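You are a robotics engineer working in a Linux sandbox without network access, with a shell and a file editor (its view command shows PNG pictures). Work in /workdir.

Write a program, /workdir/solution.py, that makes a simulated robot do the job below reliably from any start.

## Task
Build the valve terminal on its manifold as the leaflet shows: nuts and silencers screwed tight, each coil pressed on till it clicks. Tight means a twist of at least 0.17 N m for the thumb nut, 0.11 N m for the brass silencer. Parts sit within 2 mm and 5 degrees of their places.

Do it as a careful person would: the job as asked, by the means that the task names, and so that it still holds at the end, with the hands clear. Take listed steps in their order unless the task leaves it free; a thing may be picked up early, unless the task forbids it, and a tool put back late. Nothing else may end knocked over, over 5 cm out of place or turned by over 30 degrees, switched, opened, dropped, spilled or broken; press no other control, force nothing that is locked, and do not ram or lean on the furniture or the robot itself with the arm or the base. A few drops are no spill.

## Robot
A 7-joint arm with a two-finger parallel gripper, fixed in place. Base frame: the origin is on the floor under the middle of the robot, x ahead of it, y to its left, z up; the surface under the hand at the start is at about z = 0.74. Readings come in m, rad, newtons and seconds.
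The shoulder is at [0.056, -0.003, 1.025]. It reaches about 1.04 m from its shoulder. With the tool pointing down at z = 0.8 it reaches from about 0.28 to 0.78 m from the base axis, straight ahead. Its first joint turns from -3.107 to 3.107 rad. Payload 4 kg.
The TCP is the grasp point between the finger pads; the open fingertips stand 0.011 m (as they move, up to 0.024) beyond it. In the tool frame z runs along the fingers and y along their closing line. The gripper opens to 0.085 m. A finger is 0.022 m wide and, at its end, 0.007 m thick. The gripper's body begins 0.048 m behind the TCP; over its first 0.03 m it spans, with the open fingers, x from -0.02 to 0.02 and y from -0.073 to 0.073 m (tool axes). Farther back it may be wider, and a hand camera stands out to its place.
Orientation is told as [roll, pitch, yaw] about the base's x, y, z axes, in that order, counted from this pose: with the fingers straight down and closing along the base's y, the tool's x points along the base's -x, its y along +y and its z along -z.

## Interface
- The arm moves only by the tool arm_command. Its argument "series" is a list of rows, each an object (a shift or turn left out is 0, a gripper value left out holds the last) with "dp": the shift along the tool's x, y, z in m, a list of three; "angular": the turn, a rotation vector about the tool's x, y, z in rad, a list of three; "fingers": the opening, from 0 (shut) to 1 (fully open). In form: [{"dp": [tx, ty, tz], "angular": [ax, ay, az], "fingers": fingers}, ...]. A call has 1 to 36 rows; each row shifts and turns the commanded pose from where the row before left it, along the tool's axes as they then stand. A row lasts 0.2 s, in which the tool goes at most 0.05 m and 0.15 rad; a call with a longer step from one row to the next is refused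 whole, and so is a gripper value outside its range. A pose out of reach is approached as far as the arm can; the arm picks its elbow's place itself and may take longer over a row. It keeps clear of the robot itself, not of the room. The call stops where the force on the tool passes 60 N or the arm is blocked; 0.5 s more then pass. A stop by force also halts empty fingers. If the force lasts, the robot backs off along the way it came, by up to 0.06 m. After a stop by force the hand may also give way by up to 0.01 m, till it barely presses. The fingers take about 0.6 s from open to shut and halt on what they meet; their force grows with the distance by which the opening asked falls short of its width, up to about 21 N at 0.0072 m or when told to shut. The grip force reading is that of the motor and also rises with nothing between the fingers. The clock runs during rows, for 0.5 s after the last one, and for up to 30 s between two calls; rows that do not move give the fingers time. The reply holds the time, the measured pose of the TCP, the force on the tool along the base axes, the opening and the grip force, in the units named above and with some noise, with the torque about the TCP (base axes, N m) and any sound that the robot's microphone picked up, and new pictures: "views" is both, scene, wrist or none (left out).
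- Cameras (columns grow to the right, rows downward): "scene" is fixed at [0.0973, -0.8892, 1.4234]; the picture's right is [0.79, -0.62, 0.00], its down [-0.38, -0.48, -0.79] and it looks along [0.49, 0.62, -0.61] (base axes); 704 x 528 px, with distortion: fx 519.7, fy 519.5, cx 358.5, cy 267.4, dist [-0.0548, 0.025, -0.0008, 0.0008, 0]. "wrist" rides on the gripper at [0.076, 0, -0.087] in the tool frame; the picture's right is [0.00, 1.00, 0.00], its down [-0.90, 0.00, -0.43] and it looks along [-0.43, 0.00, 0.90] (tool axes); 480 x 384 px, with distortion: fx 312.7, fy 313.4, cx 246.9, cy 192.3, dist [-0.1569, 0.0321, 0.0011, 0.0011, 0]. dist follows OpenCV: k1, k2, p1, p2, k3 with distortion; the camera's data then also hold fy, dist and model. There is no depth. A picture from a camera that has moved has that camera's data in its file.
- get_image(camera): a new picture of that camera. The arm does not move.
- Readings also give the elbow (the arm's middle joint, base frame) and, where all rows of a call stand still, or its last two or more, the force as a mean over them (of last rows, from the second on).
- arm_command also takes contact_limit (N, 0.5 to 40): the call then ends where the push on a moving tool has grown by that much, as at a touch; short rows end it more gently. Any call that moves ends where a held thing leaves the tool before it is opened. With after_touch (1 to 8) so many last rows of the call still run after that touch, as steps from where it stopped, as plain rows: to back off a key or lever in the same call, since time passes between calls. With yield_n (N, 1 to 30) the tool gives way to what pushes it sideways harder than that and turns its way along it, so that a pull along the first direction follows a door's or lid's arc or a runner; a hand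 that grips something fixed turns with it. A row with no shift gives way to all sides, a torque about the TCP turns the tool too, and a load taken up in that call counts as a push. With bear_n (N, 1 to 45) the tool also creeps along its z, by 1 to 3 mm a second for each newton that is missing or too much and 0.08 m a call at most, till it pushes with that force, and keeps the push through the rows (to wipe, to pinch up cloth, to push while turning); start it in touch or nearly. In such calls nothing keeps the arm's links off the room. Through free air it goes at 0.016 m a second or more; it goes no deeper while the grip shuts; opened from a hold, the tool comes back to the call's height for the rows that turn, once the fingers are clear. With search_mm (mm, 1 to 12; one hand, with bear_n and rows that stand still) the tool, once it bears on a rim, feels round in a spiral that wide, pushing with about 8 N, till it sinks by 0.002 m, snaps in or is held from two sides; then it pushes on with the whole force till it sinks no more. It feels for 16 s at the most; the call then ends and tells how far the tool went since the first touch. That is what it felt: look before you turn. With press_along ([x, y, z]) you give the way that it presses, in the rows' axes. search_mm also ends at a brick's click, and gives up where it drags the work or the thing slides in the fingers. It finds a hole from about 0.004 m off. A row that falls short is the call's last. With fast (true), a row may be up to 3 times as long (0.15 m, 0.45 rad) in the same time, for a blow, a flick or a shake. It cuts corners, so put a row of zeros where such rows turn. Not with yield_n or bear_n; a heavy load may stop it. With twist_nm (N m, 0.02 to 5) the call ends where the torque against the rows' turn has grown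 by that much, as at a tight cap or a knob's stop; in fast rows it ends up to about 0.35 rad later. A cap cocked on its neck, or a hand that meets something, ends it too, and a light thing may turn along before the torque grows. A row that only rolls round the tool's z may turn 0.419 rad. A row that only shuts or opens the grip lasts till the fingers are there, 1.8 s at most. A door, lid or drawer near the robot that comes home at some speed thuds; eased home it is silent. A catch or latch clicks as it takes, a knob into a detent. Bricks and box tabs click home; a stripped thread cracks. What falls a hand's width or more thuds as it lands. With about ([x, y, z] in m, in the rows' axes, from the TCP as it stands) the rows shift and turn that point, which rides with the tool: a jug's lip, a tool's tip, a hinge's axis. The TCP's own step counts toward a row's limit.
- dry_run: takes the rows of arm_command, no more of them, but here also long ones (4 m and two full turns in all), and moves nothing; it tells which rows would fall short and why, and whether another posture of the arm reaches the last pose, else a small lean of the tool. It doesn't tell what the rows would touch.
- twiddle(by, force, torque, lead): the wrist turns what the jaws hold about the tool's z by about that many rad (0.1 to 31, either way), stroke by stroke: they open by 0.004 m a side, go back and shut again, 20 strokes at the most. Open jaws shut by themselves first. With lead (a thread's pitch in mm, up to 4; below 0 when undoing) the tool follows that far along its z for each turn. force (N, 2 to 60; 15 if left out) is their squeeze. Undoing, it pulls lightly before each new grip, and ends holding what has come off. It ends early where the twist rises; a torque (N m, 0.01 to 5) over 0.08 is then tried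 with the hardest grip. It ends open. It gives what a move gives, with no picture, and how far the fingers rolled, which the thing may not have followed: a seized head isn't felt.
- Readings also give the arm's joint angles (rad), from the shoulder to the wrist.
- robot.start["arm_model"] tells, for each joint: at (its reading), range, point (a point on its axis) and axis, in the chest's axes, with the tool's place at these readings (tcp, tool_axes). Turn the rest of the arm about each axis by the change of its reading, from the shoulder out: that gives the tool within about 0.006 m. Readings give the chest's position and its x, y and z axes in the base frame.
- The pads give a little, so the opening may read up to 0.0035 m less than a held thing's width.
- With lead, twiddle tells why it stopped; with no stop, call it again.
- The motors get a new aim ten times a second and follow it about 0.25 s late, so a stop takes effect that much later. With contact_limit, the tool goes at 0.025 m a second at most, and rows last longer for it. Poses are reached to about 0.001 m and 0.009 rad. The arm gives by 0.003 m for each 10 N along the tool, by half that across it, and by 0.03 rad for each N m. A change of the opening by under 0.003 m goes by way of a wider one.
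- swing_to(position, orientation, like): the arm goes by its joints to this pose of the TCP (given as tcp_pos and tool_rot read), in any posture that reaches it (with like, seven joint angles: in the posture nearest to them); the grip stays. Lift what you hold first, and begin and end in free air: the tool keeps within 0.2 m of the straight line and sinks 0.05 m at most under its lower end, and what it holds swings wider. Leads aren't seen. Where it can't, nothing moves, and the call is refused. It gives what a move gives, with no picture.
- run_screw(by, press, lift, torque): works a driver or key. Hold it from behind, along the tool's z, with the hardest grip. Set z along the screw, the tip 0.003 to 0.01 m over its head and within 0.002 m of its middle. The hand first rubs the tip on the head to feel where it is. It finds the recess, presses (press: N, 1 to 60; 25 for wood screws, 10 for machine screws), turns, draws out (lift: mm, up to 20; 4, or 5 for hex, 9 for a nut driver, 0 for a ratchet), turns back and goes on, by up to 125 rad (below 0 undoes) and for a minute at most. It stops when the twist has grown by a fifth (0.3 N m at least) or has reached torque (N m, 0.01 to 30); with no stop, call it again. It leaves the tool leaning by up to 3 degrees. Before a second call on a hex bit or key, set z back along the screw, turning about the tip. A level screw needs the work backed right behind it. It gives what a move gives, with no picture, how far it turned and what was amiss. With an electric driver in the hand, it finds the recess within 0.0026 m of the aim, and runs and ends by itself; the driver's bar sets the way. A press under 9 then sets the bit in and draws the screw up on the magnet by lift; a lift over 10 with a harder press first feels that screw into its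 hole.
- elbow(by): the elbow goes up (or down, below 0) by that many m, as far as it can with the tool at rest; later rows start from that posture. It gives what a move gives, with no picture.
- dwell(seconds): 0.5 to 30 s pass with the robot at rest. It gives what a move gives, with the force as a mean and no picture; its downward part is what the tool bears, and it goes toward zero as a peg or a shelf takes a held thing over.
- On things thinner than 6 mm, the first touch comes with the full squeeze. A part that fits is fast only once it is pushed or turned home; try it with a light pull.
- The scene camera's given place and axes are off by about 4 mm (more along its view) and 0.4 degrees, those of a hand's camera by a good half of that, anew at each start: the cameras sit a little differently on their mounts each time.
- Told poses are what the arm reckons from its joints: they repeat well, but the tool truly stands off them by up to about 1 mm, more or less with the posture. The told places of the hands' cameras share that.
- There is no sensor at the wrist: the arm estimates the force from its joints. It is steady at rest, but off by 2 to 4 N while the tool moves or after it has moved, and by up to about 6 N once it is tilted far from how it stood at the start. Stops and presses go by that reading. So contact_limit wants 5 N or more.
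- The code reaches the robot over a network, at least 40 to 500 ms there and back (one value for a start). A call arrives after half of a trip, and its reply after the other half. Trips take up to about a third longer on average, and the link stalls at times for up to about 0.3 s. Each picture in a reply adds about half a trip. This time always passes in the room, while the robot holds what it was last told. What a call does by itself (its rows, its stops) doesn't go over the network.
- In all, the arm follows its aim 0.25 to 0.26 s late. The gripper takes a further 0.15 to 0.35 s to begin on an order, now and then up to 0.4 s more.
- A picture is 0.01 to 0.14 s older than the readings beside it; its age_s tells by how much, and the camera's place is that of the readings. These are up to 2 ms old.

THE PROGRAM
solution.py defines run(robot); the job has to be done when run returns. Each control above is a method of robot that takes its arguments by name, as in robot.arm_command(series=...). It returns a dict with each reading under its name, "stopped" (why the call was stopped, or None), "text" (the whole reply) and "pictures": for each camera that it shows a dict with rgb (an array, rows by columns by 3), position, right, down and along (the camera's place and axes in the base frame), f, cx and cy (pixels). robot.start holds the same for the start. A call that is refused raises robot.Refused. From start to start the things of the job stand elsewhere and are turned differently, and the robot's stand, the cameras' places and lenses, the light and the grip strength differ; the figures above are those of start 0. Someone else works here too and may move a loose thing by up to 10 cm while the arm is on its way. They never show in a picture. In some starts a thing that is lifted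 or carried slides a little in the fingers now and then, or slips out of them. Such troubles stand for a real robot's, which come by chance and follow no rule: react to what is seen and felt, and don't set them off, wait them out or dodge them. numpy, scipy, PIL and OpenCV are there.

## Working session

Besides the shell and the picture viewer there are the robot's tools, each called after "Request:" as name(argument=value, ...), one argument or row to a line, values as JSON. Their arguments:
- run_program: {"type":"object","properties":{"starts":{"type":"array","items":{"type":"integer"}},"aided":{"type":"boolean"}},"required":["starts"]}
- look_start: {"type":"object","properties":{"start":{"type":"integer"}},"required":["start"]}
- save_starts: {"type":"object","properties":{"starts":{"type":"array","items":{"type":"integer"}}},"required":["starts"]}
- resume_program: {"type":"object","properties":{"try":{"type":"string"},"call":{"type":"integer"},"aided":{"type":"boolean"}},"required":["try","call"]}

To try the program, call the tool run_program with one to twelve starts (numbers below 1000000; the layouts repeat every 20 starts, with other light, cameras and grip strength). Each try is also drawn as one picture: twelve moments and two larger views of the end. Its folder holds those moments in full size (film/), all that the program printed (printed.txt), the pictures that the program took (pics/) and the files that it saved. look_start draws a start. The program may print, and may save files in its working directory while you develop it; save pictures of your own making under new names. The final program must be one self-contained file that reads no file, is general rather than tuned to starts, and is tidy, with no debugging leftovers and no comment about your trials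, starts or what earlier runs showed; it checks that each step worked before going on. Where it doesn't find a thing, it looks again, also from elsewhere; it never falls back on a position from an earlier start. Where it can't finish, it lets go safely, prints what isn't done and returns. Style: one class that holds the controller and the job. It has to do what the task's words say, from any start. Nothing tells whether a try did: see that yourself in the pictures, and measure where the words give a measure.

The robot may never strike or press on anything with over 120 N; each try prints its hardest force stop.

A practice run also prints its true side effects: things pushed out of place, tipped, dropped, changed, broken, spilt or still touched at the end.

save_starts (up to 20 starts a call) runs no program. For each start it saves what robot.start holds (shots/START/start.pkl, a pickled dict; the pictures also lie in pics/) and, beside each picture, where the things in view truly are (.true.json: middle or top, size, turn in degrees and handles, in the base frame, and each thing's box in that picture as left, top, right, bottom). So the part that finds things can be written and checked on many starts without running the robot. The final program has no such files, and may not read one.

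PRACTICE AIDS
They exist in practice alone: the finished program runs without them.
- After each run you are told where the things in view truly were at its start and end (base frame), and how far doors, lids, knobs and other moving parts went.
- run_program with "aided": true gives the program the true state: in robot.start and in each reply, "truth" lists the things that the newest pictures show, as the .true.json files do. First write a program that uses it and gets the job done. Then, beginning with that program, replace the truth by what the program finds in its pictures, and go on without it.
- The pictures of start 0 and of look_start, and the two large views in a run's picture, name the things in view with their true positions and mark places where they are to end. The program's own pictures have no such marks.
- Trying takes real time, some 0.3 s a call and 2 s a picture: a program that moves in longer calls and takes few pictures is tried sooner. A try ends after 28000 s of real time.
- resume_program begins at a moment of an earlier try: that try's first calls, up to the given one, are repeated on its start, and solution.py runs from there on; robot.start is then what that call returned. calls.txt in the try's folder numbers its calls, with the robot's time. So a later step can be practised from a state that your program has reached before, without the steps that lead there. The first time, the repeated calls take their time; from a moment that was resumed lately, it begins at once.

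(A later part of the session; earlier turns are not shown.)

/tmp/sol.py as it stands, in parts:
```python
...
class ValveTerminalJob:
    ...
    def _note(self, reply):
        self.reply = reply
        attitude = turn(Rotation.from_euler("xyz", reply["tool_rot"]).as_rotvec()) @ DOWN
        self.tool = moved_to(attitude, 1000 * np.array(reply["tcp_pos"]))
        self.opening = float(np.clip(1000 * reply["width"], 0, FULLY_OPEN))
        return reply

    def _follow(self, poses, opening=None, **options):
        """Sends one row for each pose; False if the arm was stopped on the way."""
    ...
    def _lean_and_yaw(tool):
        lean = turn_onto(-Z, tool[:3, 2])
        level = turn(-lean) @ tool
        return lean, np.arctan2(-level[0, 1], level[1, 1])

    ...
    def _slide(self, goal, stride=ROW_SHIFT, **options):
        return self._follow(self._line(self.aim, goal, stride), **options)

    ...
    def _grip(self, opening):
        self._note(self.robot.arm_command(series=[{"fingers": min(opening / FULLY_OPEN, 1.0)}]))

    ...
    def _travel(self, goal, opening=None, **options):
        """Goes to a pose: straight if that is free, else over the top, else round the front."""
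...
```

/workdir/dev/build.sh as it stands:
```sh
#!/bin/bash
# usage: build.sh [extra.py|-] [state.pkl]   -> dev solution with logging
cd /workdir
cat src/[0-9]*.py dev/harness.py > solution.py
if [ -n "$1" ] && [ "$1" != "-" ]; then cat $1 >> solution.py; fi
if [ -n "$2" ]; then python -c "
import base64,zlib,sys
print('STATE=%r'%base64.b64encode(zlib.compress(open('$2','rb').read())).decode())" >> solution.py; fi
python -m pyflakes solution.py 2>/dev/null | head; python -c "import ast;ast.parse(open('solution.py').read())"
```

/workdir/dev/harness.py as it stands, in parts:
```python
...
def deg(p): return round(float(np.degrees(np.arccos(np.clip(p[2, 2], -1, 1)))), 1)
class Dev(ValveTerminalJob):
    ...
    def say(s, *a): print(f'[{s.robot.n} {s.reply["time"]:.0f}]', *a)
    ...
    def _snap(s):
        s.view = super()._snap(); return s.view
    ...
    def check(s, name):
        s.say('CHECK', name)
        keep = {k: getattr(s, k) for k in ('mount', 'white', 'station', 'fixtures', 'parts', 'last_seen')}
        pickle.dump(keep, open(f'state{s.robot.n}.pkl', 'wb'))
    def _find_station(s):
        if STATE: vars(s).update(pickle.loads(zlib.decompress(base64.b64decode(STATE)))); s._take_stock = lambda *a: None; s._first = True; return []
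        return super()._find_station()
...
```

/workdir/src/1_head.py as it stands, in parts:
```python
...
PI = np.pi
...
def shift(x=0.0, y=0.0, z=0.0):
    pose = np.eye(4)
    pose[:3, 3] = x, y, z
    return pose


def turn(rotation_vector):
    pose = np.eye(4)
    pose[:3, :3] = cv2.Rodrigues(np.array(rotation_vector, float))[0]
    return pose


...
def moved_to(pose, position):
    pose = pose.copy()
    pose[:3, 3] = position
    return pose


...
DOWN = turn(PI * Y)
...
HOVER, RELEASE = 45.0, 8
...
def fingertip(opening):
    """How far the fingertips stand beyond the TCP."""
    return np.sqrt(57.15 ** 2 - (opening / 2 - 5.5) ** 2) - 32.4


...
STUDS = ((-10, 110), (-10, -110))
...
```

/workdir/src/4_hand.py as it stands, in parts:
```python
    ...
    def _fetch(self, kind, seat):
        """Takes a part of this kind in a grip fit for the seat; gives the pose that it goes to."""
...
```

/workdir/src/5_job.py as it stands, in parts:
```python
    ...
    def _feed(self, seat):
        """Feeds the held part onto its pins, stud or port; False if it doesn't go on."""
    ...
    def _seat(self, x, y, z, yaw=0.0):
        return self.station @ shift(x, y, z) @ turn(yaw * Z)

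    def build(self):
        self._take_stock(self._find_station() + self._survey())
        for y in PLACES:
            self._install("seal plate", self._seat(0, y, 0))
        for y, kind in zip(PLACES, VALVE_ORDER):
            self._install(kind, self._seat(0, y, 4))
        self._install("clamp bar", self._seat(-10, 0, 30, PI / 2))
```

Request:
run_program(
  starts=[0,14],
  aided=true,
)

```text
start 0: the program ran to its end; ended at 376 s after 267 calls; force stops 0; side effects: none; picture: runs/011_start0/film.png
truly, at the start (base frame, m): seal plate middle [0.679, -0.097, 0.758], turned -90.0 degrees; seal plate middle [0.679, -0.14, 0.758], turned -90.0 degrees; seal plate middle [0.679, -0.183, 0.758], turned -90.0 degrees; seal plate middle [0.679, -0.226, 0.758], turned -90.0 degrees; seal plate middle [0.679, -0.269, 0.758], turned -90.0 degrees; blue valve middle [0.383, -0.09, 0.763], turned 145.0 degrees; red valve middle [0.398, 0.128, 0.763], turned -47.0 degrees; blanking block middle [0.447, 0.034, 0.757], turned 105.0 degrees; blue valve middle [0.767, 0.162, 0.763], turned 152.0 degrees; red valve middle [0.493, 0.113, 0.771], turned 125.0 degrees; clamp bar middle [0.595, -0.412, 0.762], turned 0.0 degrees; thumb nut middle [0.754, -0.572, 0.749], turned 130.0 degrees; thumb nut middle [0.497, -0.553, 0.757], turned -93.0 degrees; solenoid coil middle [0.786, -0.407, 0.753], turned 131.0 degrees; solenoid coil middle [0.644, -0.337, 0.753], turned -137.0 degrees; solenoid coil middle [0.33, -0.326, 0.753], turned 37.0 degrees
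truly, at the end (base frame, m): seal plate middle [0.56, -0.19, 0.776], turned -90.0 degrees; seal plate middle [0.56, -0.228, 0.776], turned -90.0 degrees; seal plate middle [0.561, -0.266, 0.776], turned -90.0 degrees; blue valve middle [0.56, -0.114, 0.801], turned -90.0 degrees; red valve middle [0.56, -0.266, 0.801], turned -90.0 degrees; blanking block middle [0.56, -0.19, 0.791], turned 90.0 degrees; blue valve middle [0.56, -0.228, 0.801], turned -90.0 degrees; red valve middle [0.56, -0.152, 0.801], turned -89.0 degrees; clamp bar middle [0.551, -0.19, 0.808], turned -90.0 degrees; thumb nut middle [0.754, -0.572, 0.749], turned 130.0 degrees; thumb nut middle [0.497, -0.553, 0.757], turned -93.0 degrees; solenoid coil middle [0.786, -0.407, 0.753], turned 131.0 degrees; solenoid coil middle [0.644, -0.337, 0.753], turned -137.0 degrees; solenoid coil middle [0.33, -0.326, 0.753], turned 37.0 degrees; solenoid coil middle [0.367, -0.561, 0.753], turned 29.0 degrees; brass silencer middle [0.332, -0.4, 0.761], turned 28.0 degrees
6] plan red valve [399. 128. 763.] tilt 0.0 m0.85 final c0.2 w64/82 a[-0. -0. 14.] p0
[239 337] pick True true[-0.5  0.5 27.6] t0 w64.0 [0.3 0.  0.6]
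[242 342]   hand [(0.79, array([-0.8, -0.1,  0.5,  0. ,  0.1, -0.1])), (0.78, array([-1. , -0.1,  0.7,  0. ,  0.2, -0.1]))] true[-0.6  0.4  0. ] t1
[244 345]   lower -0.2 xy [-0.2  0.7] [-0.2, 0.9, 4.4] False
[248 349] seated True 0.8 true[-0.3  0.6 -0.4] t0
[248 349] CHECK red valve
[251 352] plan clamp bar [ 595. -412.  762.] tilt 0.0 m0.78 final c2.0 w18/36 a[-22.   0.   3.] p0
[258 363] pick True true[-0.2  0.1 28.6] t0 w18.0 [-0.1  0.  -0.1]
[261 368]   hand [(0.9, array([-0. , -0.1, -0.1, -0. ,  0.2, -0.1])), (0.9, array([-0. , -0.1, -0.1, -0. ,  0.2, -0.1]))] true[ 0.1  0.8 -0. ] t0
[263 372]   lower -0.0 xy [ 0.6 -0.2] [-1.5, 1.7, 4.2] False
[267 376] seated True 0.84 true[ 0.6  0.6 -0.4] t0
[267 376] CHECK clamp bar
[267 376] END

start 14: the program ran to its end; ended at 564 s after 288 calls; force stops 0; side effects: none; picture: runs/011_start14/film.png
truly, at the start (base frame, m): seal plate middle [0.745, 0.256, 0.758], turned -94.0 degrees; seal plate middle [0.742, 0.213, 0.758], turned -94.0 degrees; seal plate middle [0.739, 0.17, 0.758], turned -94.0 degrees; seal plate middle [0.736, 0.127, 0.758], turned -94.0 degrees; seal plate middle [0.733, 0.085, 0.758], turned -94.0 degrees; blue valve middle [0.633, 0.508, 0.771], turned 0.0 degrees; red valve middle [0.46, 0.315, 0.763], turned -73.0 degrees; blanking block middle [0.767, 0.516, 0.761], turned -27.0 degrees; blue valve middle [0.488, 0.185, 0.763], turned 155.0 degrees; red valve middle [0.351, 0.364, 0.763], turned 36.0 degrees; clamp bar middle [0.645, -0.062, 0.762], turned 0.0 degrees; thumb nut middle [0.896, -0.094, 0.749], turned -13.0 degrees; thumb nut middle [0.447, 0.094, 0.749], turned -39.0 degrees; solenoid coil middle [0.53, 0.086, 0.751], turned -87.0 degrees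; solenoid coil middle [0.898, -0.161, 0.753], turned -8.0 degrees; solenoid coil middle [0.442, -0.009, 0.753], turned -31.0 degrees
truly, at the end (base frame, m): seal plate middle [0.381, 0.22, 0.742], turned 120.0 degrees; seal plate middle [0.594, 0.222, 0.776], turned 111.0 degrees; seal plate middle [0.61, 0.236, 0.78], turned -90.0 degrees; seal plate middle [0.736, 0.114, 0.767], turned 170.0 degrees; seal plate middle [0.44, 0.421, 0.742], turned -136.0 degrees; blue valve middle [0.633, 0.508, 0.771], turned 0.0 degrees; red valve middle [0.46, 0.315, 0.763], turned -73.0 degrees; blanking block middle [0.767, 0.516, 0.761], turned -27.0 degrees; blue valve middle [0.488, 0.185, 0.763], turned 155.0 degrees; red valve middle [0.351, 0.364, 0.763], turned 36.0 degrees; clamp bar middle [0.645, -0.062, 0.762], turned 0.0 degrees; thumb nut middle [0.447, 0.094, 0.749], turned -39.0 degrees; solenoid coil middle [0.53, 0.086, 0.751], turned -87.0 degrees; solenoid coil middle [0.442, -0.009, 0.753], turned -31.0 degrees; solenoid coil middle [0.667, -0.099, 0.761], turned -93.0 degrees; brass silencer middle [0.38, 0.103, 0.761], turned 110.0 degrees
005, 0.0043]', 'stopped in row 3: it sank and bears again, or is held from two sides; the commanded pose is now the measured o']
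     ! 288 arm_command ['stopped in row 1: the held thing left the tool; the commanded pose is now the measured one']
[288 564] LOST [626. 238. 831.] 0.0
Traceback (most recent call last):
  File "solution.py", line 1549, in run
    try: main(j)
         ~~~~^^^
  File "solution.py", line 1553, in main
    j.build()
    ~~~~~~~^^
  File "solution.py", line 1464, in build
    self._install("seal plate", self._seat(0, y, 0))
    ~~~~~~~~~~~~~^^^^^^^^^^^^^^^^^^^^^^^^^^^^^^^^^^^
  File "solution.py", line 1528, in _install
    p = super()._install(kind, seat, *a); s.check(kind); return p
  File "solution.py", line 1448, in _install
    raise Unfinished(f"a {kind} doesn't go onto its seat")
<run_path>.Unfinished: a seal plate doesn't go onto its seat
[288 564] END
```

```bash
cd /workdir && cut -c1-250 runs/011_start0/printed.txt | head -90; echo; cut -c1-260 runs/011_start14/printed.txt | head -90; ls runs/011_start14
```

```text
[47 54] stock [('blank', 0.76, 6.1)] 19
[47 54] CHECK stock
[50 79] plan seal plate [680. -98. 758.] tilt 0.0 m0.72 final c3.8 w22/40 a[-14.   0.   3.] p0
[57 89] pick True true[-0.8  0.5 27.6] t0 w22.0 [ 0.1  0.  -0.3]
[60 92]   hand [(0.65, array([-0.4, -0.2,  0.1, -0. ,  0.5, -0. ])), (0.66, array([-2.1, -0.2,  2.9, -0. , -0.5, -0. ]))] true[-0.2  0.4 -0.6] t0
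[62 96]   lower -0.2 xy [ 0.  -0.2] [-2.6, 0.2, 6.1] False
[66 100] seated True 0.72 true[-0.5  0.6 -0.4] t0
[66 100] CHECK seal plate
[69 104] plan seal plate [ 680. -140.  758.] tilt 0.0 m0.71 final c2.9 w22/40 a[0. 0. 3.] p0
[76 114] pick True true[-0.6  1.3 27.6] t0 w22.0 [-0.3  0.  -0.2]
[79 116]   hand [(0.69, array([ 0.2, -0.2,  0.1, -0. ,  0.2, -0. ])), (0.7, array([-0.3, -0.1,  0.9, -0. , -0.3, -0. ]))] true[-0.8  0.5  0. ] t0
[83 122]   lower -0.0 xy [0.5 0. ] [-0.8, -0.7, 3.5] False
[87 126] seated True 0.74 true[-0.5  0.6 -0.4] t0
[87 126] CHECK seal plate
[90 129] plan seal plate [ 679. -183.  758.] tilt 0.0 m0.73 final c2.9 w22/40 a[0. 0. 3.] p0
[97 139] pick True true[ 0.1  0.3 27.6] t0 w22.0 [ 0.   0.  -0.8]
[100 141]   hand [(0.69, array([ 0.7, -0.2,  0.2, -0. ,  0.2, -0. ])), (0.7, array([-0.3, -0.2,  1.8, -0. , -0.7,  0. ]))] true[-0.8  1.  -0.5] t0
[102 145]   lower -0.0 xy [0.2 0.2] [-1.5, 1.7, 5.6] False
[106 149] seated True 0.72 true[-0.4  0.6 -0.4] t0
[106 149] CHECK seal plate
[109 152] plan seal plate [ 679. -226.  758.] tilt 0.0 m0.73 final c2.9 w22/40 a[0. 0. 3.] p0
[116 162] pick True true[ 0.1  0.5 27.6] t0 w22.0 [-0.2  0.  -0.4]
[119 165]   hand [(0.69, array([ 0.2, -0.3,  0.2, -0. ,  0.2, -0. ])), (0.69, array([-0.3, -0.3,  1. , -0. , -0.3,  0. ]))] true[ 0.3  0.6 -0.2] t0
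[123 170]   lower 0.0 xy [0.3 0.1] [-0.9, 0.8, 4.5] False
[127 174] seated True 0.73 true[-0.4  0.6 -0.4] t0
[127 174] CHECK seal plate
[130 177] plan seal plate [ 679. -269.  758.] tilt 0.0 m0.73 final c3.8 w22/40 a[-14.   0.   3.] p0
[137 187] pick True true[ 0.1  0.3 28.6] t0 w22.0 [-0.4  0.   0.4]
[140 189]   hand [(0.62, array([-0.7, -0.3,  0.1, -0. , -0.1,  0. ])), (0.62, array([-1.3, -0.2,  1.1, -0. , -0.5, -0. ]))] true[0.2 0.5 1. ] t1
[142 193]   lower -0.7 xy [-0.3 -0.1] [-4.5, 1.4, 5.3] False
[146 198] seated True 0.73 true[-0.3  0.6 -0.4] t0
[146 198] CHECK seal plate
[149 202] plan blue valve [384. -90. 763.] tilt 0.0 m0.79 final c0.2 w64/82 a[-0.  0. 14.] p0
[156 212] pick True true[ 0.3  0.5 27.6] t0 w64.0 [-0.3 -0.   0.1]
[159 217]   hand [(0.79, array([ 0.3, -0. ,  0.7,  0. ,  0.4, -0.1])), (0.78, array([ 0.1, -0. ,  0.9,  0. ,  0.4, -0.1]))] true[-0.5  0.9  0.1] t0
[162 221]   lower -0.4 xy [0.2 0.2] [-1.0, 0.2, 3.2] False
[166 225] seated True 0.77 true[-0.5  0.6 -0.4] t0
[166 225] CHECK blue valve
[169 228] plan red valve [494. 113. 771.] tilt 0.0 m0.78 final c0.2 w64/82 a[-0.  0. 14.] p0
[176 241] pick True true[-0.9  0.  28.6] t0 w64.0 [ 0.  -0.  -0.4]
[179 248]   hand [(0.81, array([-0.2, -0.1,  0.3,  0. ,  0. , -0. ])), (0.81, array([-0.2, -0.1,  0.3,  0. ,  0. , -0. ]))] true[-0.6  0.6 -0.7] t0
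[181 251]   lower -0.4 xy [ 0.2 -0.4] [-0.9, -0.4, 4.5] False
[185 255] seated True 0.79 true[-0.5  0.6 -0.4] t0
[185 255] CHECK red valve
[191 263] plan blanking block [448.  34. 757.] tilt 6.4 m0.73 final c0.2 w64/82 a[-0. -0. 14.] p0
[198 274] pick True true[-1.  -0.2 27.8] t7 w64.0 [ 0.4  0.  -0.2]
[201 278]   hand [(0.63, array([-0.5, -0. ,  0.2,  0. , -0.4, -0.1])), (0.66, array([-0.9, -0.1,  0.8,  0. , -0.1, -0. ]))] true[-0.8 -0.   0.5] t0
[203 281]   lower -0.3 xy [0.1 0.4] [-1.7, 0.5, 5.7] False
[207 285] seated True 0.75 true[-0.4  0.6 -0.4] t0
[207 285] CHECK blanking block
[210 289] plan blue valve [768. 162. 763.] tilt 0.0 m0.83 final c0.8 w64/82 a[-0. -0. 14.] p15
[217 303] pick True true[-0.7  1.  27.6] t0 w64.0 [ 0.1 -0.  -0.1]
[221 313]   hand [(0.74, array([-0.2, -0. ,  0.3, -0. , -0.1,  0.1])), (0.74, array([-0.2, -0. ,  0.3, -0. , -0.1,  0.1]))] true[-0.4 -0.6 -0.1] t1
[225 318]   lower -0.5 xy [0.1 0.3] [0.7, 1.5, 3.7] False
[229 322] seated True 0.81 true[-0.4  0.6 -0.4] t0
[229 322] CHECK blue valve
[232 326] plan red valve [399. 128. 763.] tilt 0.0 m0.85 final c0.2 w64/82 a[-0. -0. 14.] p0
[239 337] pick True true[-0.5  0.5 27.6] t0 w64.0 [0.3 0.  0.6]
[242 342]   hand [(0.79, array([-0.8, -0.1,  0.5,  0. ,  0.1, -0.1])), (0.78, array([-1. , -0.1,  0.7,  0. ,  0.2, -0.1]))] true[-0.6  0.4  0. ] t1
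[244 345]   lower -0.2 xy [-0.2  0.7] [-0.2, 0.9, 4.4] False
[248 349] seated True 0.8 true[-0.3  0.6 -0.4] t0
[248 349] CHECK red valve
[251 352] plan clamp bar [ 595. -412.  762.] tilt 0.0 m0.78 final c2.0 w18/36 a[-22.   0.   3.] p0
[258 363] pick True true[-0.2  0.1 28.6] t0 w18.0 [-0.1  0.  -0.1]
[261 368]   hand [(0.9, array([-0. , -0.1, -0.1, -0. ,  0.2, -0.1])), (0.9, array([-0. , -0.1, -0.1, -0. ,  0.2, -0.1]))] true[ 0.1  0.8 -0. ] t0
[263 372]   lower -0.0 xy [ 0.6 -0.2] [-1.5, 1.7, 4.2] False
[267 376] seated True 0.84 true[ 0.6  0.6 -0.4] t0
[267 376] CHECK clamp bar
[267 376] END
                                                                                                                                                                                                                                                          

[46 58] stock [('solen', 0.73, 90.0), ('blank', 0.75, 4.4), ('thumb', 0.64, 0.0)] 19
[46 58] CHECK stock
[49 86] plan seal plate [742. 214. 758.] tilt 0.0 m0.73 final c4.9 w22/40 a[14.  0.  3.] p0
[56 98] pick True true[ 0.   0.2 28.2] t0 w22.0 [ 0.4  0.  -0.3]
     ! 57 arm_command ['stopped in row 28: the held thing left the tool; the commanded pose is now the measured one']
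[59 107] LOST [623. 236. 843.] 0.0
[62 110] plan seal plate [745. 257. 758.] tilt 0.0 m0.70 final c5.1 w22/40 a[-1.  0.  6.] p15
[69 121] pick True true[ 0.3 -0.4 29.2] t0 w22.0 [-0.1  0.  -0.5]
[72 128]   hand [(0.59, array([ 0.5, -0.1,  0.1, -0. ,  0.6, -0. ])), (0.6, array([-0.1, -0.1,  1. , -0. ,  0.2, -0. ]))] true[ 0.1 -0.4  0.3] t0
[76 134]   lower 4.0 xy [0.4 0. ] [1.4, -0.5, 0.3] True
     ! 78 arm_command ['the tool went since the first touch: [-0.0013, -0.0006, 0.0002]', 'stopped in row 3: it sank and bears again, or is held from two sides; the commanded pose is now the measured o']
[83 147]   hand [(0.59, array([-0. , -0. , -0. , -0. , -0.3, -0. ])), (0.59, array([-0. , -0. , -0. , -0. , -0.3, -0. ]))] true[0.4 0.1 0.1] t1
[85 152]   lower 4.1 xy [-0.4 -0.1] [1.3, -1.8, -0.3] True
     ! 87 arm_command ['the tool went since the first touch: [-0.0007, -0.0006, 0.0001]', 'stopped in row 3: it sank and bears again, or is held from two sides; the commanded pose is now the measured o']
[92 166]   hand [(0.6, array([ 0.1,  0.1,  0.1,  0. , -0.6,  0. ])), (0.6, array([ 0.7,  0.1, -0.8,  0. , -0.3,  0.1]))] true[ 0.5 -0.3  0.3] t1
[94 170]   lower 3.7 xy [ 0.3 -0.1] [-0.6, -0.9, -0.6] True
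     ! 96 arm_command ['the tool went since the first touch: [-0.0012, -0.0007, 0.0001]', 'stopped in row 3: it sank and bears again, or is held from two sides; the commanded pose is now the measured o']
[101 184]   hand [(0.67, array([-0.2, -0.1,  0. ,  0. , -0.6,  0. ])), (0.67, array([-0.2, -0.1,  0. ,  0. , -0.6,  0. ]))] true[ 0.1 -0.1  0.5] t1
[105 190]   lower 0.1 xy [ 0.1 -0.2] [2.5, 0.1, 1.5] True
[111 198] plan seal plate [739. 171. 758.] tilt 0.0 m0.69 final c4.4 w22/40 a[-14.   0.   3.] p0
[118 209] pick True true[ 0.1  0.1 27.2] t1 w22.0 [0.3 0.  0.1]
[121 212]   hand [(0.56, array([-0.4,  0. ,  0.1,  0. ,  0.3, -0. ])), (0.53, array([-9.7,  0.1, -1.9, -0. ,  4.5,  0. ]))] true[0.6 0.1 0.2] t1
[123 216]   lower 3.9 xy [0.2 0.1] [-1.2, -0.1, 0.0] True
     ! 125 arm_command ['the tool went since the first touch: [-0.0002, -0.0006, -0.0001]']
[129 238]   hand [(0.56, array([-0. , -0.1,  0. , -0. ,  0.1, -0. ])), (0.57, array([-1.1, -0.1,  2. , -0. , -0.3, -0. ]))] true[ 0.1 -0.6  0.1] t1
[131 243]   lower 4.0 xy [-0.2  0.4] [0.2, -0.8, 0.7] True
     ! 133 arm_command ['the tool went since the first touch: [-0.0009, -0.0006, 0.0005]', 'stopped in row 3: it sank and bears again, or is held from two sides; the commanded pose is now the measured o']
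[138 256]   hand [(0.56, array([-0.1, -0.1,  0. , -0. ,  0.1, -0. ])), (0.53, array([-9.3,  0. , -2. ,  0. ,  0. ,  0. ]))] true[ 0.6 -0.6  0.2] t1
[140 260]   lower 4.1 xy [-0.2  0.1] [0.1, 0.9, 1.5] True
     ! 142 arm_command ['the tool went since the first touch: [-0.0007, -0.0005, 0.0003]', 'stopped in row 3: it sank and bears again, or is held from two sides; the commanded pose is now the measured o']
[147 277]   hand [(0.67, array([-0.4,  0.1,  0.1,  0. ,  0.1,  0. ])), (0.68, array([-1.5,  0.1,  2. ,  0. , -0.4,  0. ]))] true[-0.3 -0.8  0.3] t1
[149 281]   lower 0.6 xy [0.3 0.3] [-0.9, -0.5, 2.1] True
[155 289] plan seal plate [736. 128. 758.] tilt 0.0 m0.72 final c4.0 w22/40 a[-14.   0.   3.] p0
[163 301] pick False true[ -0.8 -15.2   9.2] t90 w40.0 False
[166 304] plan seal plate [733.  85. 758.] tilt 0.0 m0.67 final c3.8 w22/40 a[-14.   0.   3.] p0
[172 313] pick False true[ 0.2 -0.2  0.2] t0 w40.4 False
[175 317] plan seal plate [380. 220. 742.] tilt 0.0 m0.83 final c4.1 w22/40 a[-14.   0.   3.] p0
[182 327] pick True true[-0.1 -0.5 28.2] t0 w22.0 [-0.5  0.  -0. ]
[185 332]   hand [(0.55, array([-0.8, -0.1,  0. , -0. ,  0. , -0. ])), (0.53, array([-9.5,  0. , -3. , -0. ,  4.5,  0. ]))] true[0.5 0.1 0. ] t0
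[187 337]   lower 3.8 xy [-0.   0.3] [0.5, 1.0, 0.8] True
     ! 189 arm_command ['the tool went since the first touch: [0.0003, 0.0002, -0.0001]', 'stopped in row 3: it sank and bears again, or is held from two sides; the commanded pose is now the measured o']
[194 359]   hand [(0.55, array([ 0.1, -0.1,  0. , -0. ,  0. , -0. ])), (0.52, array([-8.4,  0. , -1.9,  0. , -0.2,  0. ]))] true[ 0.8 -0.5  0.5] t0
[197 364]   lower 3.4 xy [0.3 0.3] [0.1, -2.2, 1.8] True
     ! 199 arm_command ['the tool went since the first touch: [-0.0011, -0.0011, 0.0005]', 'stopped in row 3: it sank and bears again, or is held from two sides; the commanded pose is now the measured o']
[204 377]   hand [(0.58, array([-0. , -0. ,  0.1, -0. , -0.1, -0. ])), (0.47, array([-7.2,  0.1, -1.8,  0. ,  0.1,  0. ]))] true[ 0.7 -0.8  0.8] t1
[206 382]   lower 3.4 xy [ 0.1 -0.2] [0.7, -0.3, -0.7] True
     ! 208 arm_command ['the tool went since the first touch: [-0.0012, -0.0003, 0.0004]', 'stopped in row 3: it sank and bears again, or is held from two sides; the commanded pose is now the measured o']
[213 397]   hand [(0.69, array([ 0. ,  0.1,  0.1,  0. , -0.1,  0. ])), (0.7, array([-0.5,  0.1,  1. ,  0. , -0.3,  0. ]))] true[ 0.9 -0.4  0.4] t1
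[216 402]   lower -0.1 xy [0.7 0.2] [-0.3, -2.3, -0.3] True
[222 410] plan seal plate [733.  85. 758.] tilt 0.0 m0.67 final c4.5 w64/82 a[0. 0. 3.] p0
[229 423] pick True true[ 0.3 -0.3 28.2] t2 w64.0 [ 0.5  0.  -0.3]
[232 426]   hand [(0.6, array([-1. ,  0.1,  0.1, -0. , -0. ,  0.2])), (0.59, array([-0.3,  0.1, -0.9, -0. ,  0.2,  0.2]))] true[0.3 0.6 0.4] t2
[236 432]   lower 4.3 xy [-0.2 -0.6] [0.0, -1.6, 1.0] True
     ! 238 arm_command ['the tool went since the first touch: [0.0005, 0.0001, -0.0005]', 'stopped in row 3: it sank and bears again, or is held from two sides; the commanded pose is now the measured o']
[243 453]   hand [(0.64, array([-0. ,  0.1,  0.1, -0. , -0.1,  0.1])), (0.62, array([-1.3,  0.1,  1.9, -0. , -0.5,  0.2]))] true[0.2 0.  0.7] t2
[246 458]   lower 4.2 xy [ 0.  -0.5] [-0.2, 0.2, 1.6] True
     ! 248 arm_command ['the tool went since the first touch: [0.0004, -0.0002, -0.0006]']
[252 481]   hand [(0.64, array([ 0.6,  0.1,  0.2, -0. , -0. ,  0.2])), (0.64, array([ 0.6,  0.1,  0.2, -0. ,  0. ,  0.2]))] true[ 0.4 -0.3  0.6] t2
[256 487]   lower 4.1 xy [0.3 0. ] [1.5, 0.6, 0.1] True
     ! 258 arm_command ['the tool went since the first touch: [0.0005, 0.0002, -0.0005]', 'stopped in row 3: it sank and bears again, or is held from two sides; the commanded pose is now the measured o']
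[263 511]   hand [(0.73, array([-0.3,  0. ,  0. , -0. ,  0. ,  0.2])), (0.73, array([-0.3,  0. ,  0. , -0. ,  0. ,  0.2]))] true[0.1 0.5 1.1] t2
[265 514]   lower -0.2 xy [0.5 0.2] [-1.6, -1.4, 4.3] False
[270 522] plan seal plate [ 380. -102.  742.] tilt 0.0 m0.82 final c4.1 w22/40 a[-14.   0.   3.] p0
[277 533] pick True true[ 0.2 -0.4 28.2] t0 w22.0 [0.1 0.  0.7]
[280 537]   hand [(0.55, array([-0. , -0.1,  0. , -0. ,  0.1,  0. ])), (0.53, array([ 0.5, -0. ,  0. , -0. ,  4.9,  0. ]))] true[ 1.  -0.8  0.2] t0
[284 543]   lower 3.8 xy [-0.1 -0.4] [1.9, 0.8, 0.8] True
     ! 286 arm_command ['the tool went since the first touch: [0.001, 0.0005, 0.0043]', 'stopped in row 3: it sank and bears again, or is held from two sides; the commanded pose is now the measured o']
     ! 288 arm_command ['stopped in row 1: the held thing left the tool; the commanded pose is now the measured one']
[288 564] LOST [626. 238. 831.] 0.0
Traceback (most recent call last):
  File "solution.py", line 1549, in run
    try: main(j)
         ~~~~^^^
  File "solution.py", line 1553, in main
    j.build()
    ~~~~~~~^^
  File "solution.py", line 1464, in build
    self._install("seal plate", self._seat(0, y, 0))
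    ~~~~~~~~~~~~~^^^^^^^^^^^^^^^^^^^^^^^^^^^^^^^^^^^
  File "solution.py", line 1528, in _install
    p = super()._install(kind, seat, *a); s.check(kind); return p
  File "solution.py", line 1448, in _install
    raise Unfinished(f"a {kind} doesn't go onto its seat")
<run_path>.Unfinished: a seal plate doesn't go onto its seat
[288 564] END
                                                                                                                                                                                                                                                                    
calls.txt
film
film.png
hand.pkl
pics
printed.txt
solution.py
state46.pkl
tiles0.png
```

View /workdir/runs/011_start14/tiles0.png

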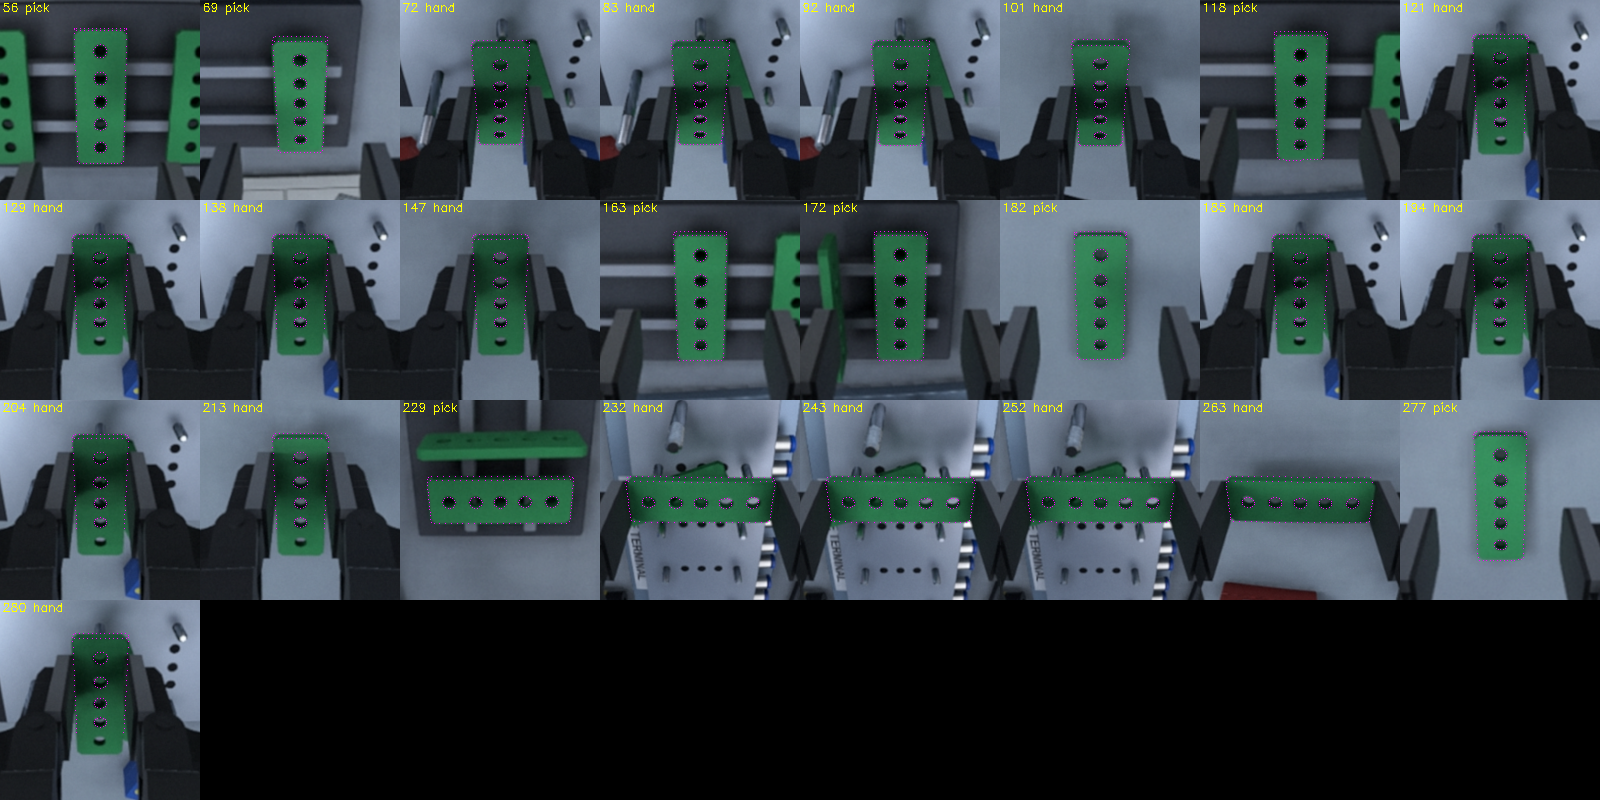

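```bash
cd /workdir && ls -l --time-style=full-iso runs/011_start0/{solution.py,printed.txt,state47.pkl} runs/011_start14/{solution.py,printed.txt,state46.pkl} runs/011_start0/pics/00[01]* runs/011_start14/pics/00[01]* | cut -c24-; sed -n '50,60p;156,173p' runs/011_start14/calls.txt | cut -c1-330
```

```text
t    276 1970-01-01 00:00:00.000000000 +0000 runs/011_start0/pics/000_scene.json
t 538064 1970-01-01 00:00:00.000000000 +0000 runs/011_start0/pics/000_scene.png
t    275 1970-01-01 00:00:00.000000000 +0000 runs/011_start0/pics/000_wrist.json
t 282163 1970-01-01 00:00:00.000000000 +0000 runs/011_start0/pics/000_wrist.png
t   6580 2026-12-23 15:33:50.774125519 +0000 runs/011_start0/printed.txt
t  79082 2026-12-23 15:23:49.227399890 +0000 runs/011_start0/solution.py
t  13936 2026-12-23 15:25:29.064476698 +0000 runs/011_start0/state47.pkl
t    275 1970-01-01 00:00:00.000000000 +0000 runs/011_start14/pics/000_scene.json
t 459427 1970-01-01 00:00:00.000000000 +0000 runs/011_start14/pics/000_scene.png
t    271 1970-01-01 00:00:00.000000000 +0000 runs/011_start14/pics/000_wrist.json
t 218256 1970-01-01 00:00:00.000000000 +0000 runs/011_start14/pics/000_wrist.png
t   9817 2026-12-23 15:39:03.922111456 +0000 runs/011_start14/printed.txt
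t  79082 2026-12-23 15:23:48.691219294 +0000 runs/011_start14/solution.py
t  13936 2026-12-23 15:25:34.714147796 +0000 runs/011_start14/state46.pkl
50 89.5 s arm_command
51 90.7 s dwell
52 90.8 s get_image
53 92.0 s arm_command
54 94.7 s arm_command
55 96.2 s arm_command
56 97.7 s arm_command
57 104.5 s arm_command
58 106.2 s dwell
59 107.0 s arm_command
60 108.8 s arm_command
156 291.3 s arm_command
157 292.4 s dwell
158 292.6 s get_image
159 293.7 s arm_command
160 296.6 s arm_command
161 297.9 s arm_command
162 299.4 s arm_command
163 300.9 s arm_command
164 302.5 s arm_command
165 303.6 s dwell
166 303.8 s get_image
167 306.1 s arm_command
168 307.3 s dwell
169 307.5 s get_image
170 308.7 s arm_command
171 311.4 s arm_command
172 312.7 s arm_command
173 315.6 s arm_command
```

View /workdir/runs/011_start14/film.png

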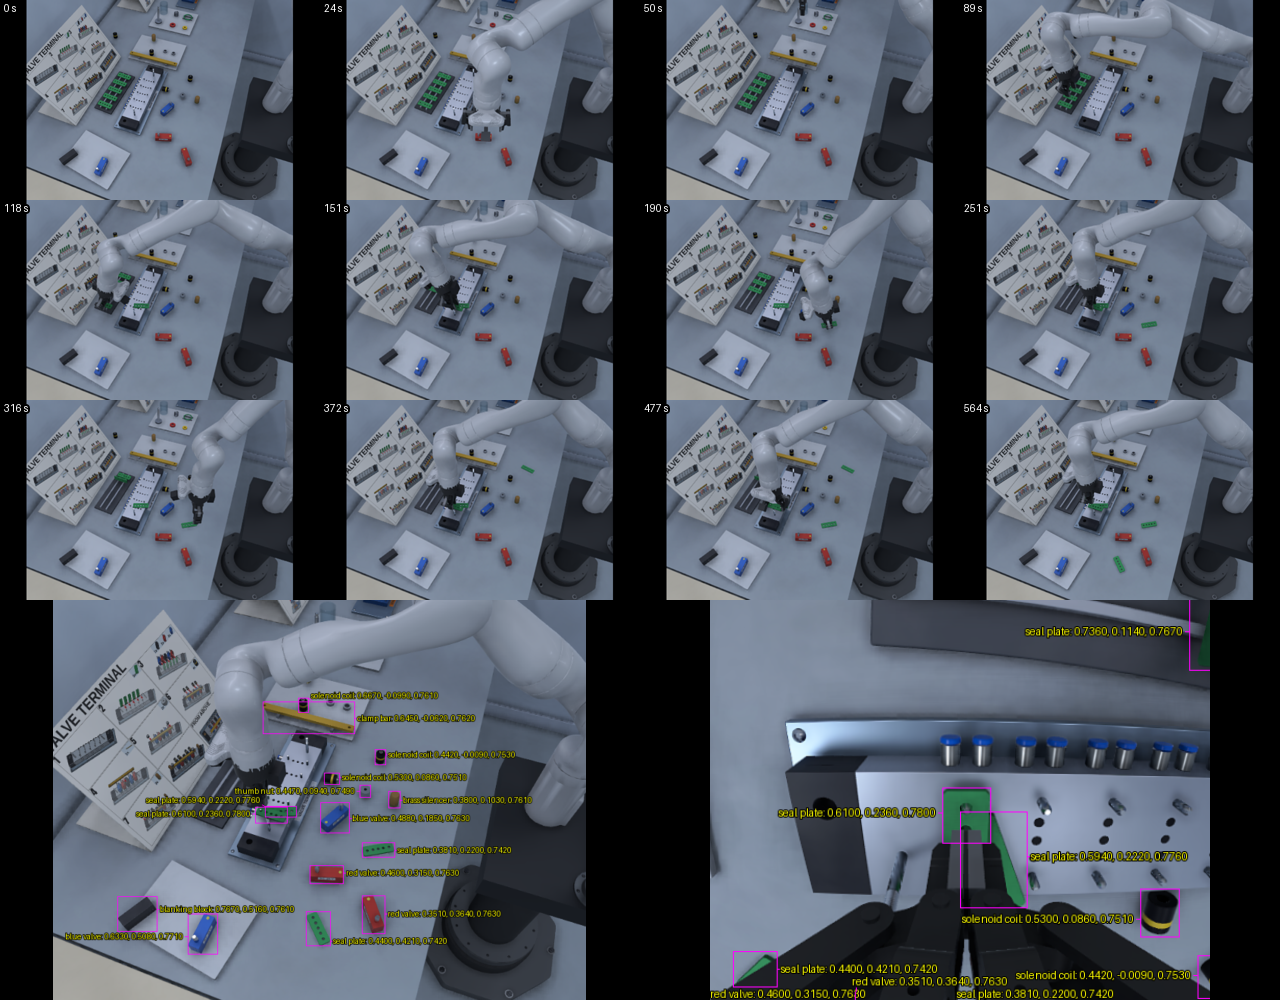

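```bash
cd /workdir
cat > dev/x1.py <<'EOF'
def main(j):
    j._find_station(); r=j.robot
    def rep(tag):
        t=[(t['centre'],t['yaw'],t['tilt']) for t in r.truth if t['name']==KIND[0] and norm(np.array(t['centre'][:2])*1000-j.tool[:2,3])<20]
        j.say(tag,'j7',j.reply['joint angles'][6],'T',j.reply['torque'],'F',j.reply['contact_force'],f'w{j.opening:.1f} g{j.reply["grasp_force"]}',(j.tool[:3,3]-AX[0][:3,3]).round(1),'tilt',round(180-deg(j.tool),1),t)
    KIND=['thumb nut']; AX=[None]
    def roll(angle,rate=.41,lead=0,**o):
        n=int(abs(angle)/rate)+1
        return j._follow([j.aim@turn(angle*k/n*Z)@shift(z=lead*angle/2/PI*k/n) for k in range(1,n+1)],**o)
    def rewind(width,tipz):
        j._grip(width+7)
        roll(j.reply['joint angles'][6]-2.8)
        yaw=j._lean_and_yaw(j.aim)[1]
        j._slide(moved_to(turn(yaw*Z)@DOWN,AX[0][:3,3]+(tipz+fingertip(width))*Z))
    def place(kind,seat):
        KIND[0]=kind; AX[0]=seat
        goal=j._fetch(kind,seat); ok=j._feed(goal); rep('fed %s'%ok); p=j.held; j.held=None; p.pose=goal; p.built=True; return p
    def tighten(width,tipz,twist):
        for k in range(10):
            rewind(width,tipz); j._grip(width-3); rep('gripped')
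            ok=roll(5.6,lead=1,twist_nm=.06); rep('stroke %s'%ok)
            if not ok: break
        rewind(width,tipz); j._grip(0); j._note(r.dwell(seconds=.5)); rep('hard')
        for k in range(3):
            ok=roll(1.5,rate=.05,lead=1,twist_nm=twist); rep('slow %s'%ok); j._note(r.dwell(seconds=.5)); rep('  dwell')
            if not ok: break
        for k in range(3):
            roll(.02); j._note(r.dwell(seconds=.5)); rep('  more')
        j._grip(width+7); j._note(r.dwell(seconds=.5)); rep('open')
        j._slide(j.aim@shift(z=-HOVER),12); j._snap(); rep('up')
    A=j._seat(*STUDS[1],38); B=j._seat(*STUDS[0],38)
    place('thumb nut',A)
    for k,sq in enumerate((3,3,5,8,2)):
        rewind(24,5); j._grip(24-sq); rep('gripped'); ok=roll(5.6,lead=1,twist_nm=.06); r.get_image(camera='wrist'); rep('stroke %s'%ok)
    j._grip(31); j._slide(j.aim@shift(z=-HOVER),12); j._snap(); rep('up'); j.check('A')
    place('thumb nut',B); j.check('B'); tighten(24,5,.25)
    AX[0]=A; j._travel(moved_to(j.aim,A[:3,3]+75*Z),31); j._slide(moved_to(j.aim,A[:3,3]+30*Z),4,contact_limit=8); tighten(24,5,.25); j.check('nuts')
EOF
dev/build.sh dev/x1.py runs/011_start0/state267.pkl
```

```text
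(no output)
```

Request:
resume_program(
  try="011_start0",
  call=267,
  aided=true,
)

```text
start 0: the program ran to its end; ended at 622 s after 141 calls; force stops 0; side effects: none; picture: runs/012_start0/film.png
truly, at the start (base frame, m): seal plate middle [0.679, -0.097, 0.758], turned -90.0 degrees; seal plate middle [0.679, -0.14, 0.758], turned -90.0 degrees; seal plate middle [0.679, -0.183, 0.758], turned -90.0 degrees; seal plate middle [0.679, -0.226, 0.758], turned -90.0 degrees; seal plate middle [0.679, -0.269, 0.758], turned -90.0 degrees; blue valve middle [0.383, -0.09, 0.763], turned 145.0 degrees; red valve middle [0.398, 0.128, 0.763], turned -47.0 degrees; blanking block middle [0.447, 0.034, 0.757], turned 105.0 degrees; blue valve middle [0.767, 0.162, 0.763], turned 152.0 degrees; red valve middle [0.493, 0.113, 0.771], turned 125.0 degrees; clamp bar middle [0.595, -0.412, 0.762], turned 0.0 degrees; thumb nut middle [0.754, -0.572, 0.749], turned 130.0 degrees; thumb nut middle [0.497, -0.553, 0.757], turned -93.0 degrees; solenoid coil middle [0.786, -0.407, 0.753], turned 131.0 degrees; solenoid coil middle [0.644, -0.337, 0.753], turned -137.0 degrees; solenoid coil middle [0.33, -0.326, 0.753], turned 37.0 degrees
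truly, at the end (base frame, m): seal plate middle [0.561, -0.266, 0.776], turned -90.0 degrees; blue valve middle [0.56, -0.114, 0.801], turned -90.0 degrees; red valve middle [0.56, -0.266, 0.801], turned -90.0 degrees; blanking block middle [0.56, -0.19, 0.791], turned 90.0 degrees; blue valve middle [0.56, -0.228, 0.801], turned -90.0 degrees; red valve middle [0.56, -0.152, 0.801], turned -89.0 degrees; clamp bar middle [0.551, -0.19, 0.808], turned -90.0 degrees; thumb nut middle [0.55, -0.08, 0.825], turned 53.0 degrees; thumb nut middle [0.55, -0.3, 0.824], turned -29.0 degrees; solenoid coil middle [0.786, -0.407, 0.753], turned 131.0 degrees; solenoid coil middle [0.644, -0.337, 0.753], turned -137.0 degrees; solenoid coil middle [0.33, -0.326, 0.753], turned 37.0 degrees; solenoid coil middle [0.367, -0.561, 0.753], turned 29.0 degrees; brass silencer middle [0.332, -0.4, 0.761], turned 28.0 degrees; brass silencer middle [0.661, -0.555, 0.769], turned -178.0 degrees; seal rest middle [0.679, -0.183, 0.748], turned -90.0 degrees
824], -26.0, 0)]
[130 611]   dwell j7 -1.672 T [-0.09, -0.03, -0.04] F [-3.1, 1.8, -0.4] w23.2 g20.4 [ 0.1  0.1 28.9] tilt 0.2 [([0.55, -0.3, 0.824], -26.0, 0)]
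[132 613]   more j7 -1.686 T [-0.08, -0.04, -0.08] F [-3.1, 2.0, -0.1] w23.2 g21.1 [ 0.1 -0.  28.9] tilt 0.2 [([0.55, -0.3, 0.824], -27.0, 0)]
[134 615]   more j7 -1.702 T [-0.08, 0.01, -0.09] F [-2.8, 1.8, -0.5] w23.2 g20.9 [ 0.1 -0.  28.9] tilt 0.3 [([0.55, -0.3, 0.824], -28.0, 0)]
[136 616]   more j7 -1.717 T [-0.22, -0.04, -0.09] F [-2.9, 2.6, -0.2] w23.2 g20.5 [ 0.1 -0.  28.9] tilt 0.2 [([0.55, -0.3, 0.824], -29.0, 0)]
[138 619] open j7 -1.723 T [0.02, 0.11, -0.05] F [-0.1, 0.1, -0.2] w31.2 g0.2 [ 0.4 -0.6 29.8] tilt 0.2 [([0.55, -0.3, 0.824], -29.0, 0)]
[141 622] up j7 -1.696 T [-0.12, -0.43, -0.12] F [-1.8, 0.5, 0.2] w31.2 g0.1 [-0.1 -0.7 74. ] tilt 0.2 [([0.55, -0.3, 0.824], -29.0, 0)]
[141 622] CHECK nuts
[141 622] END
```

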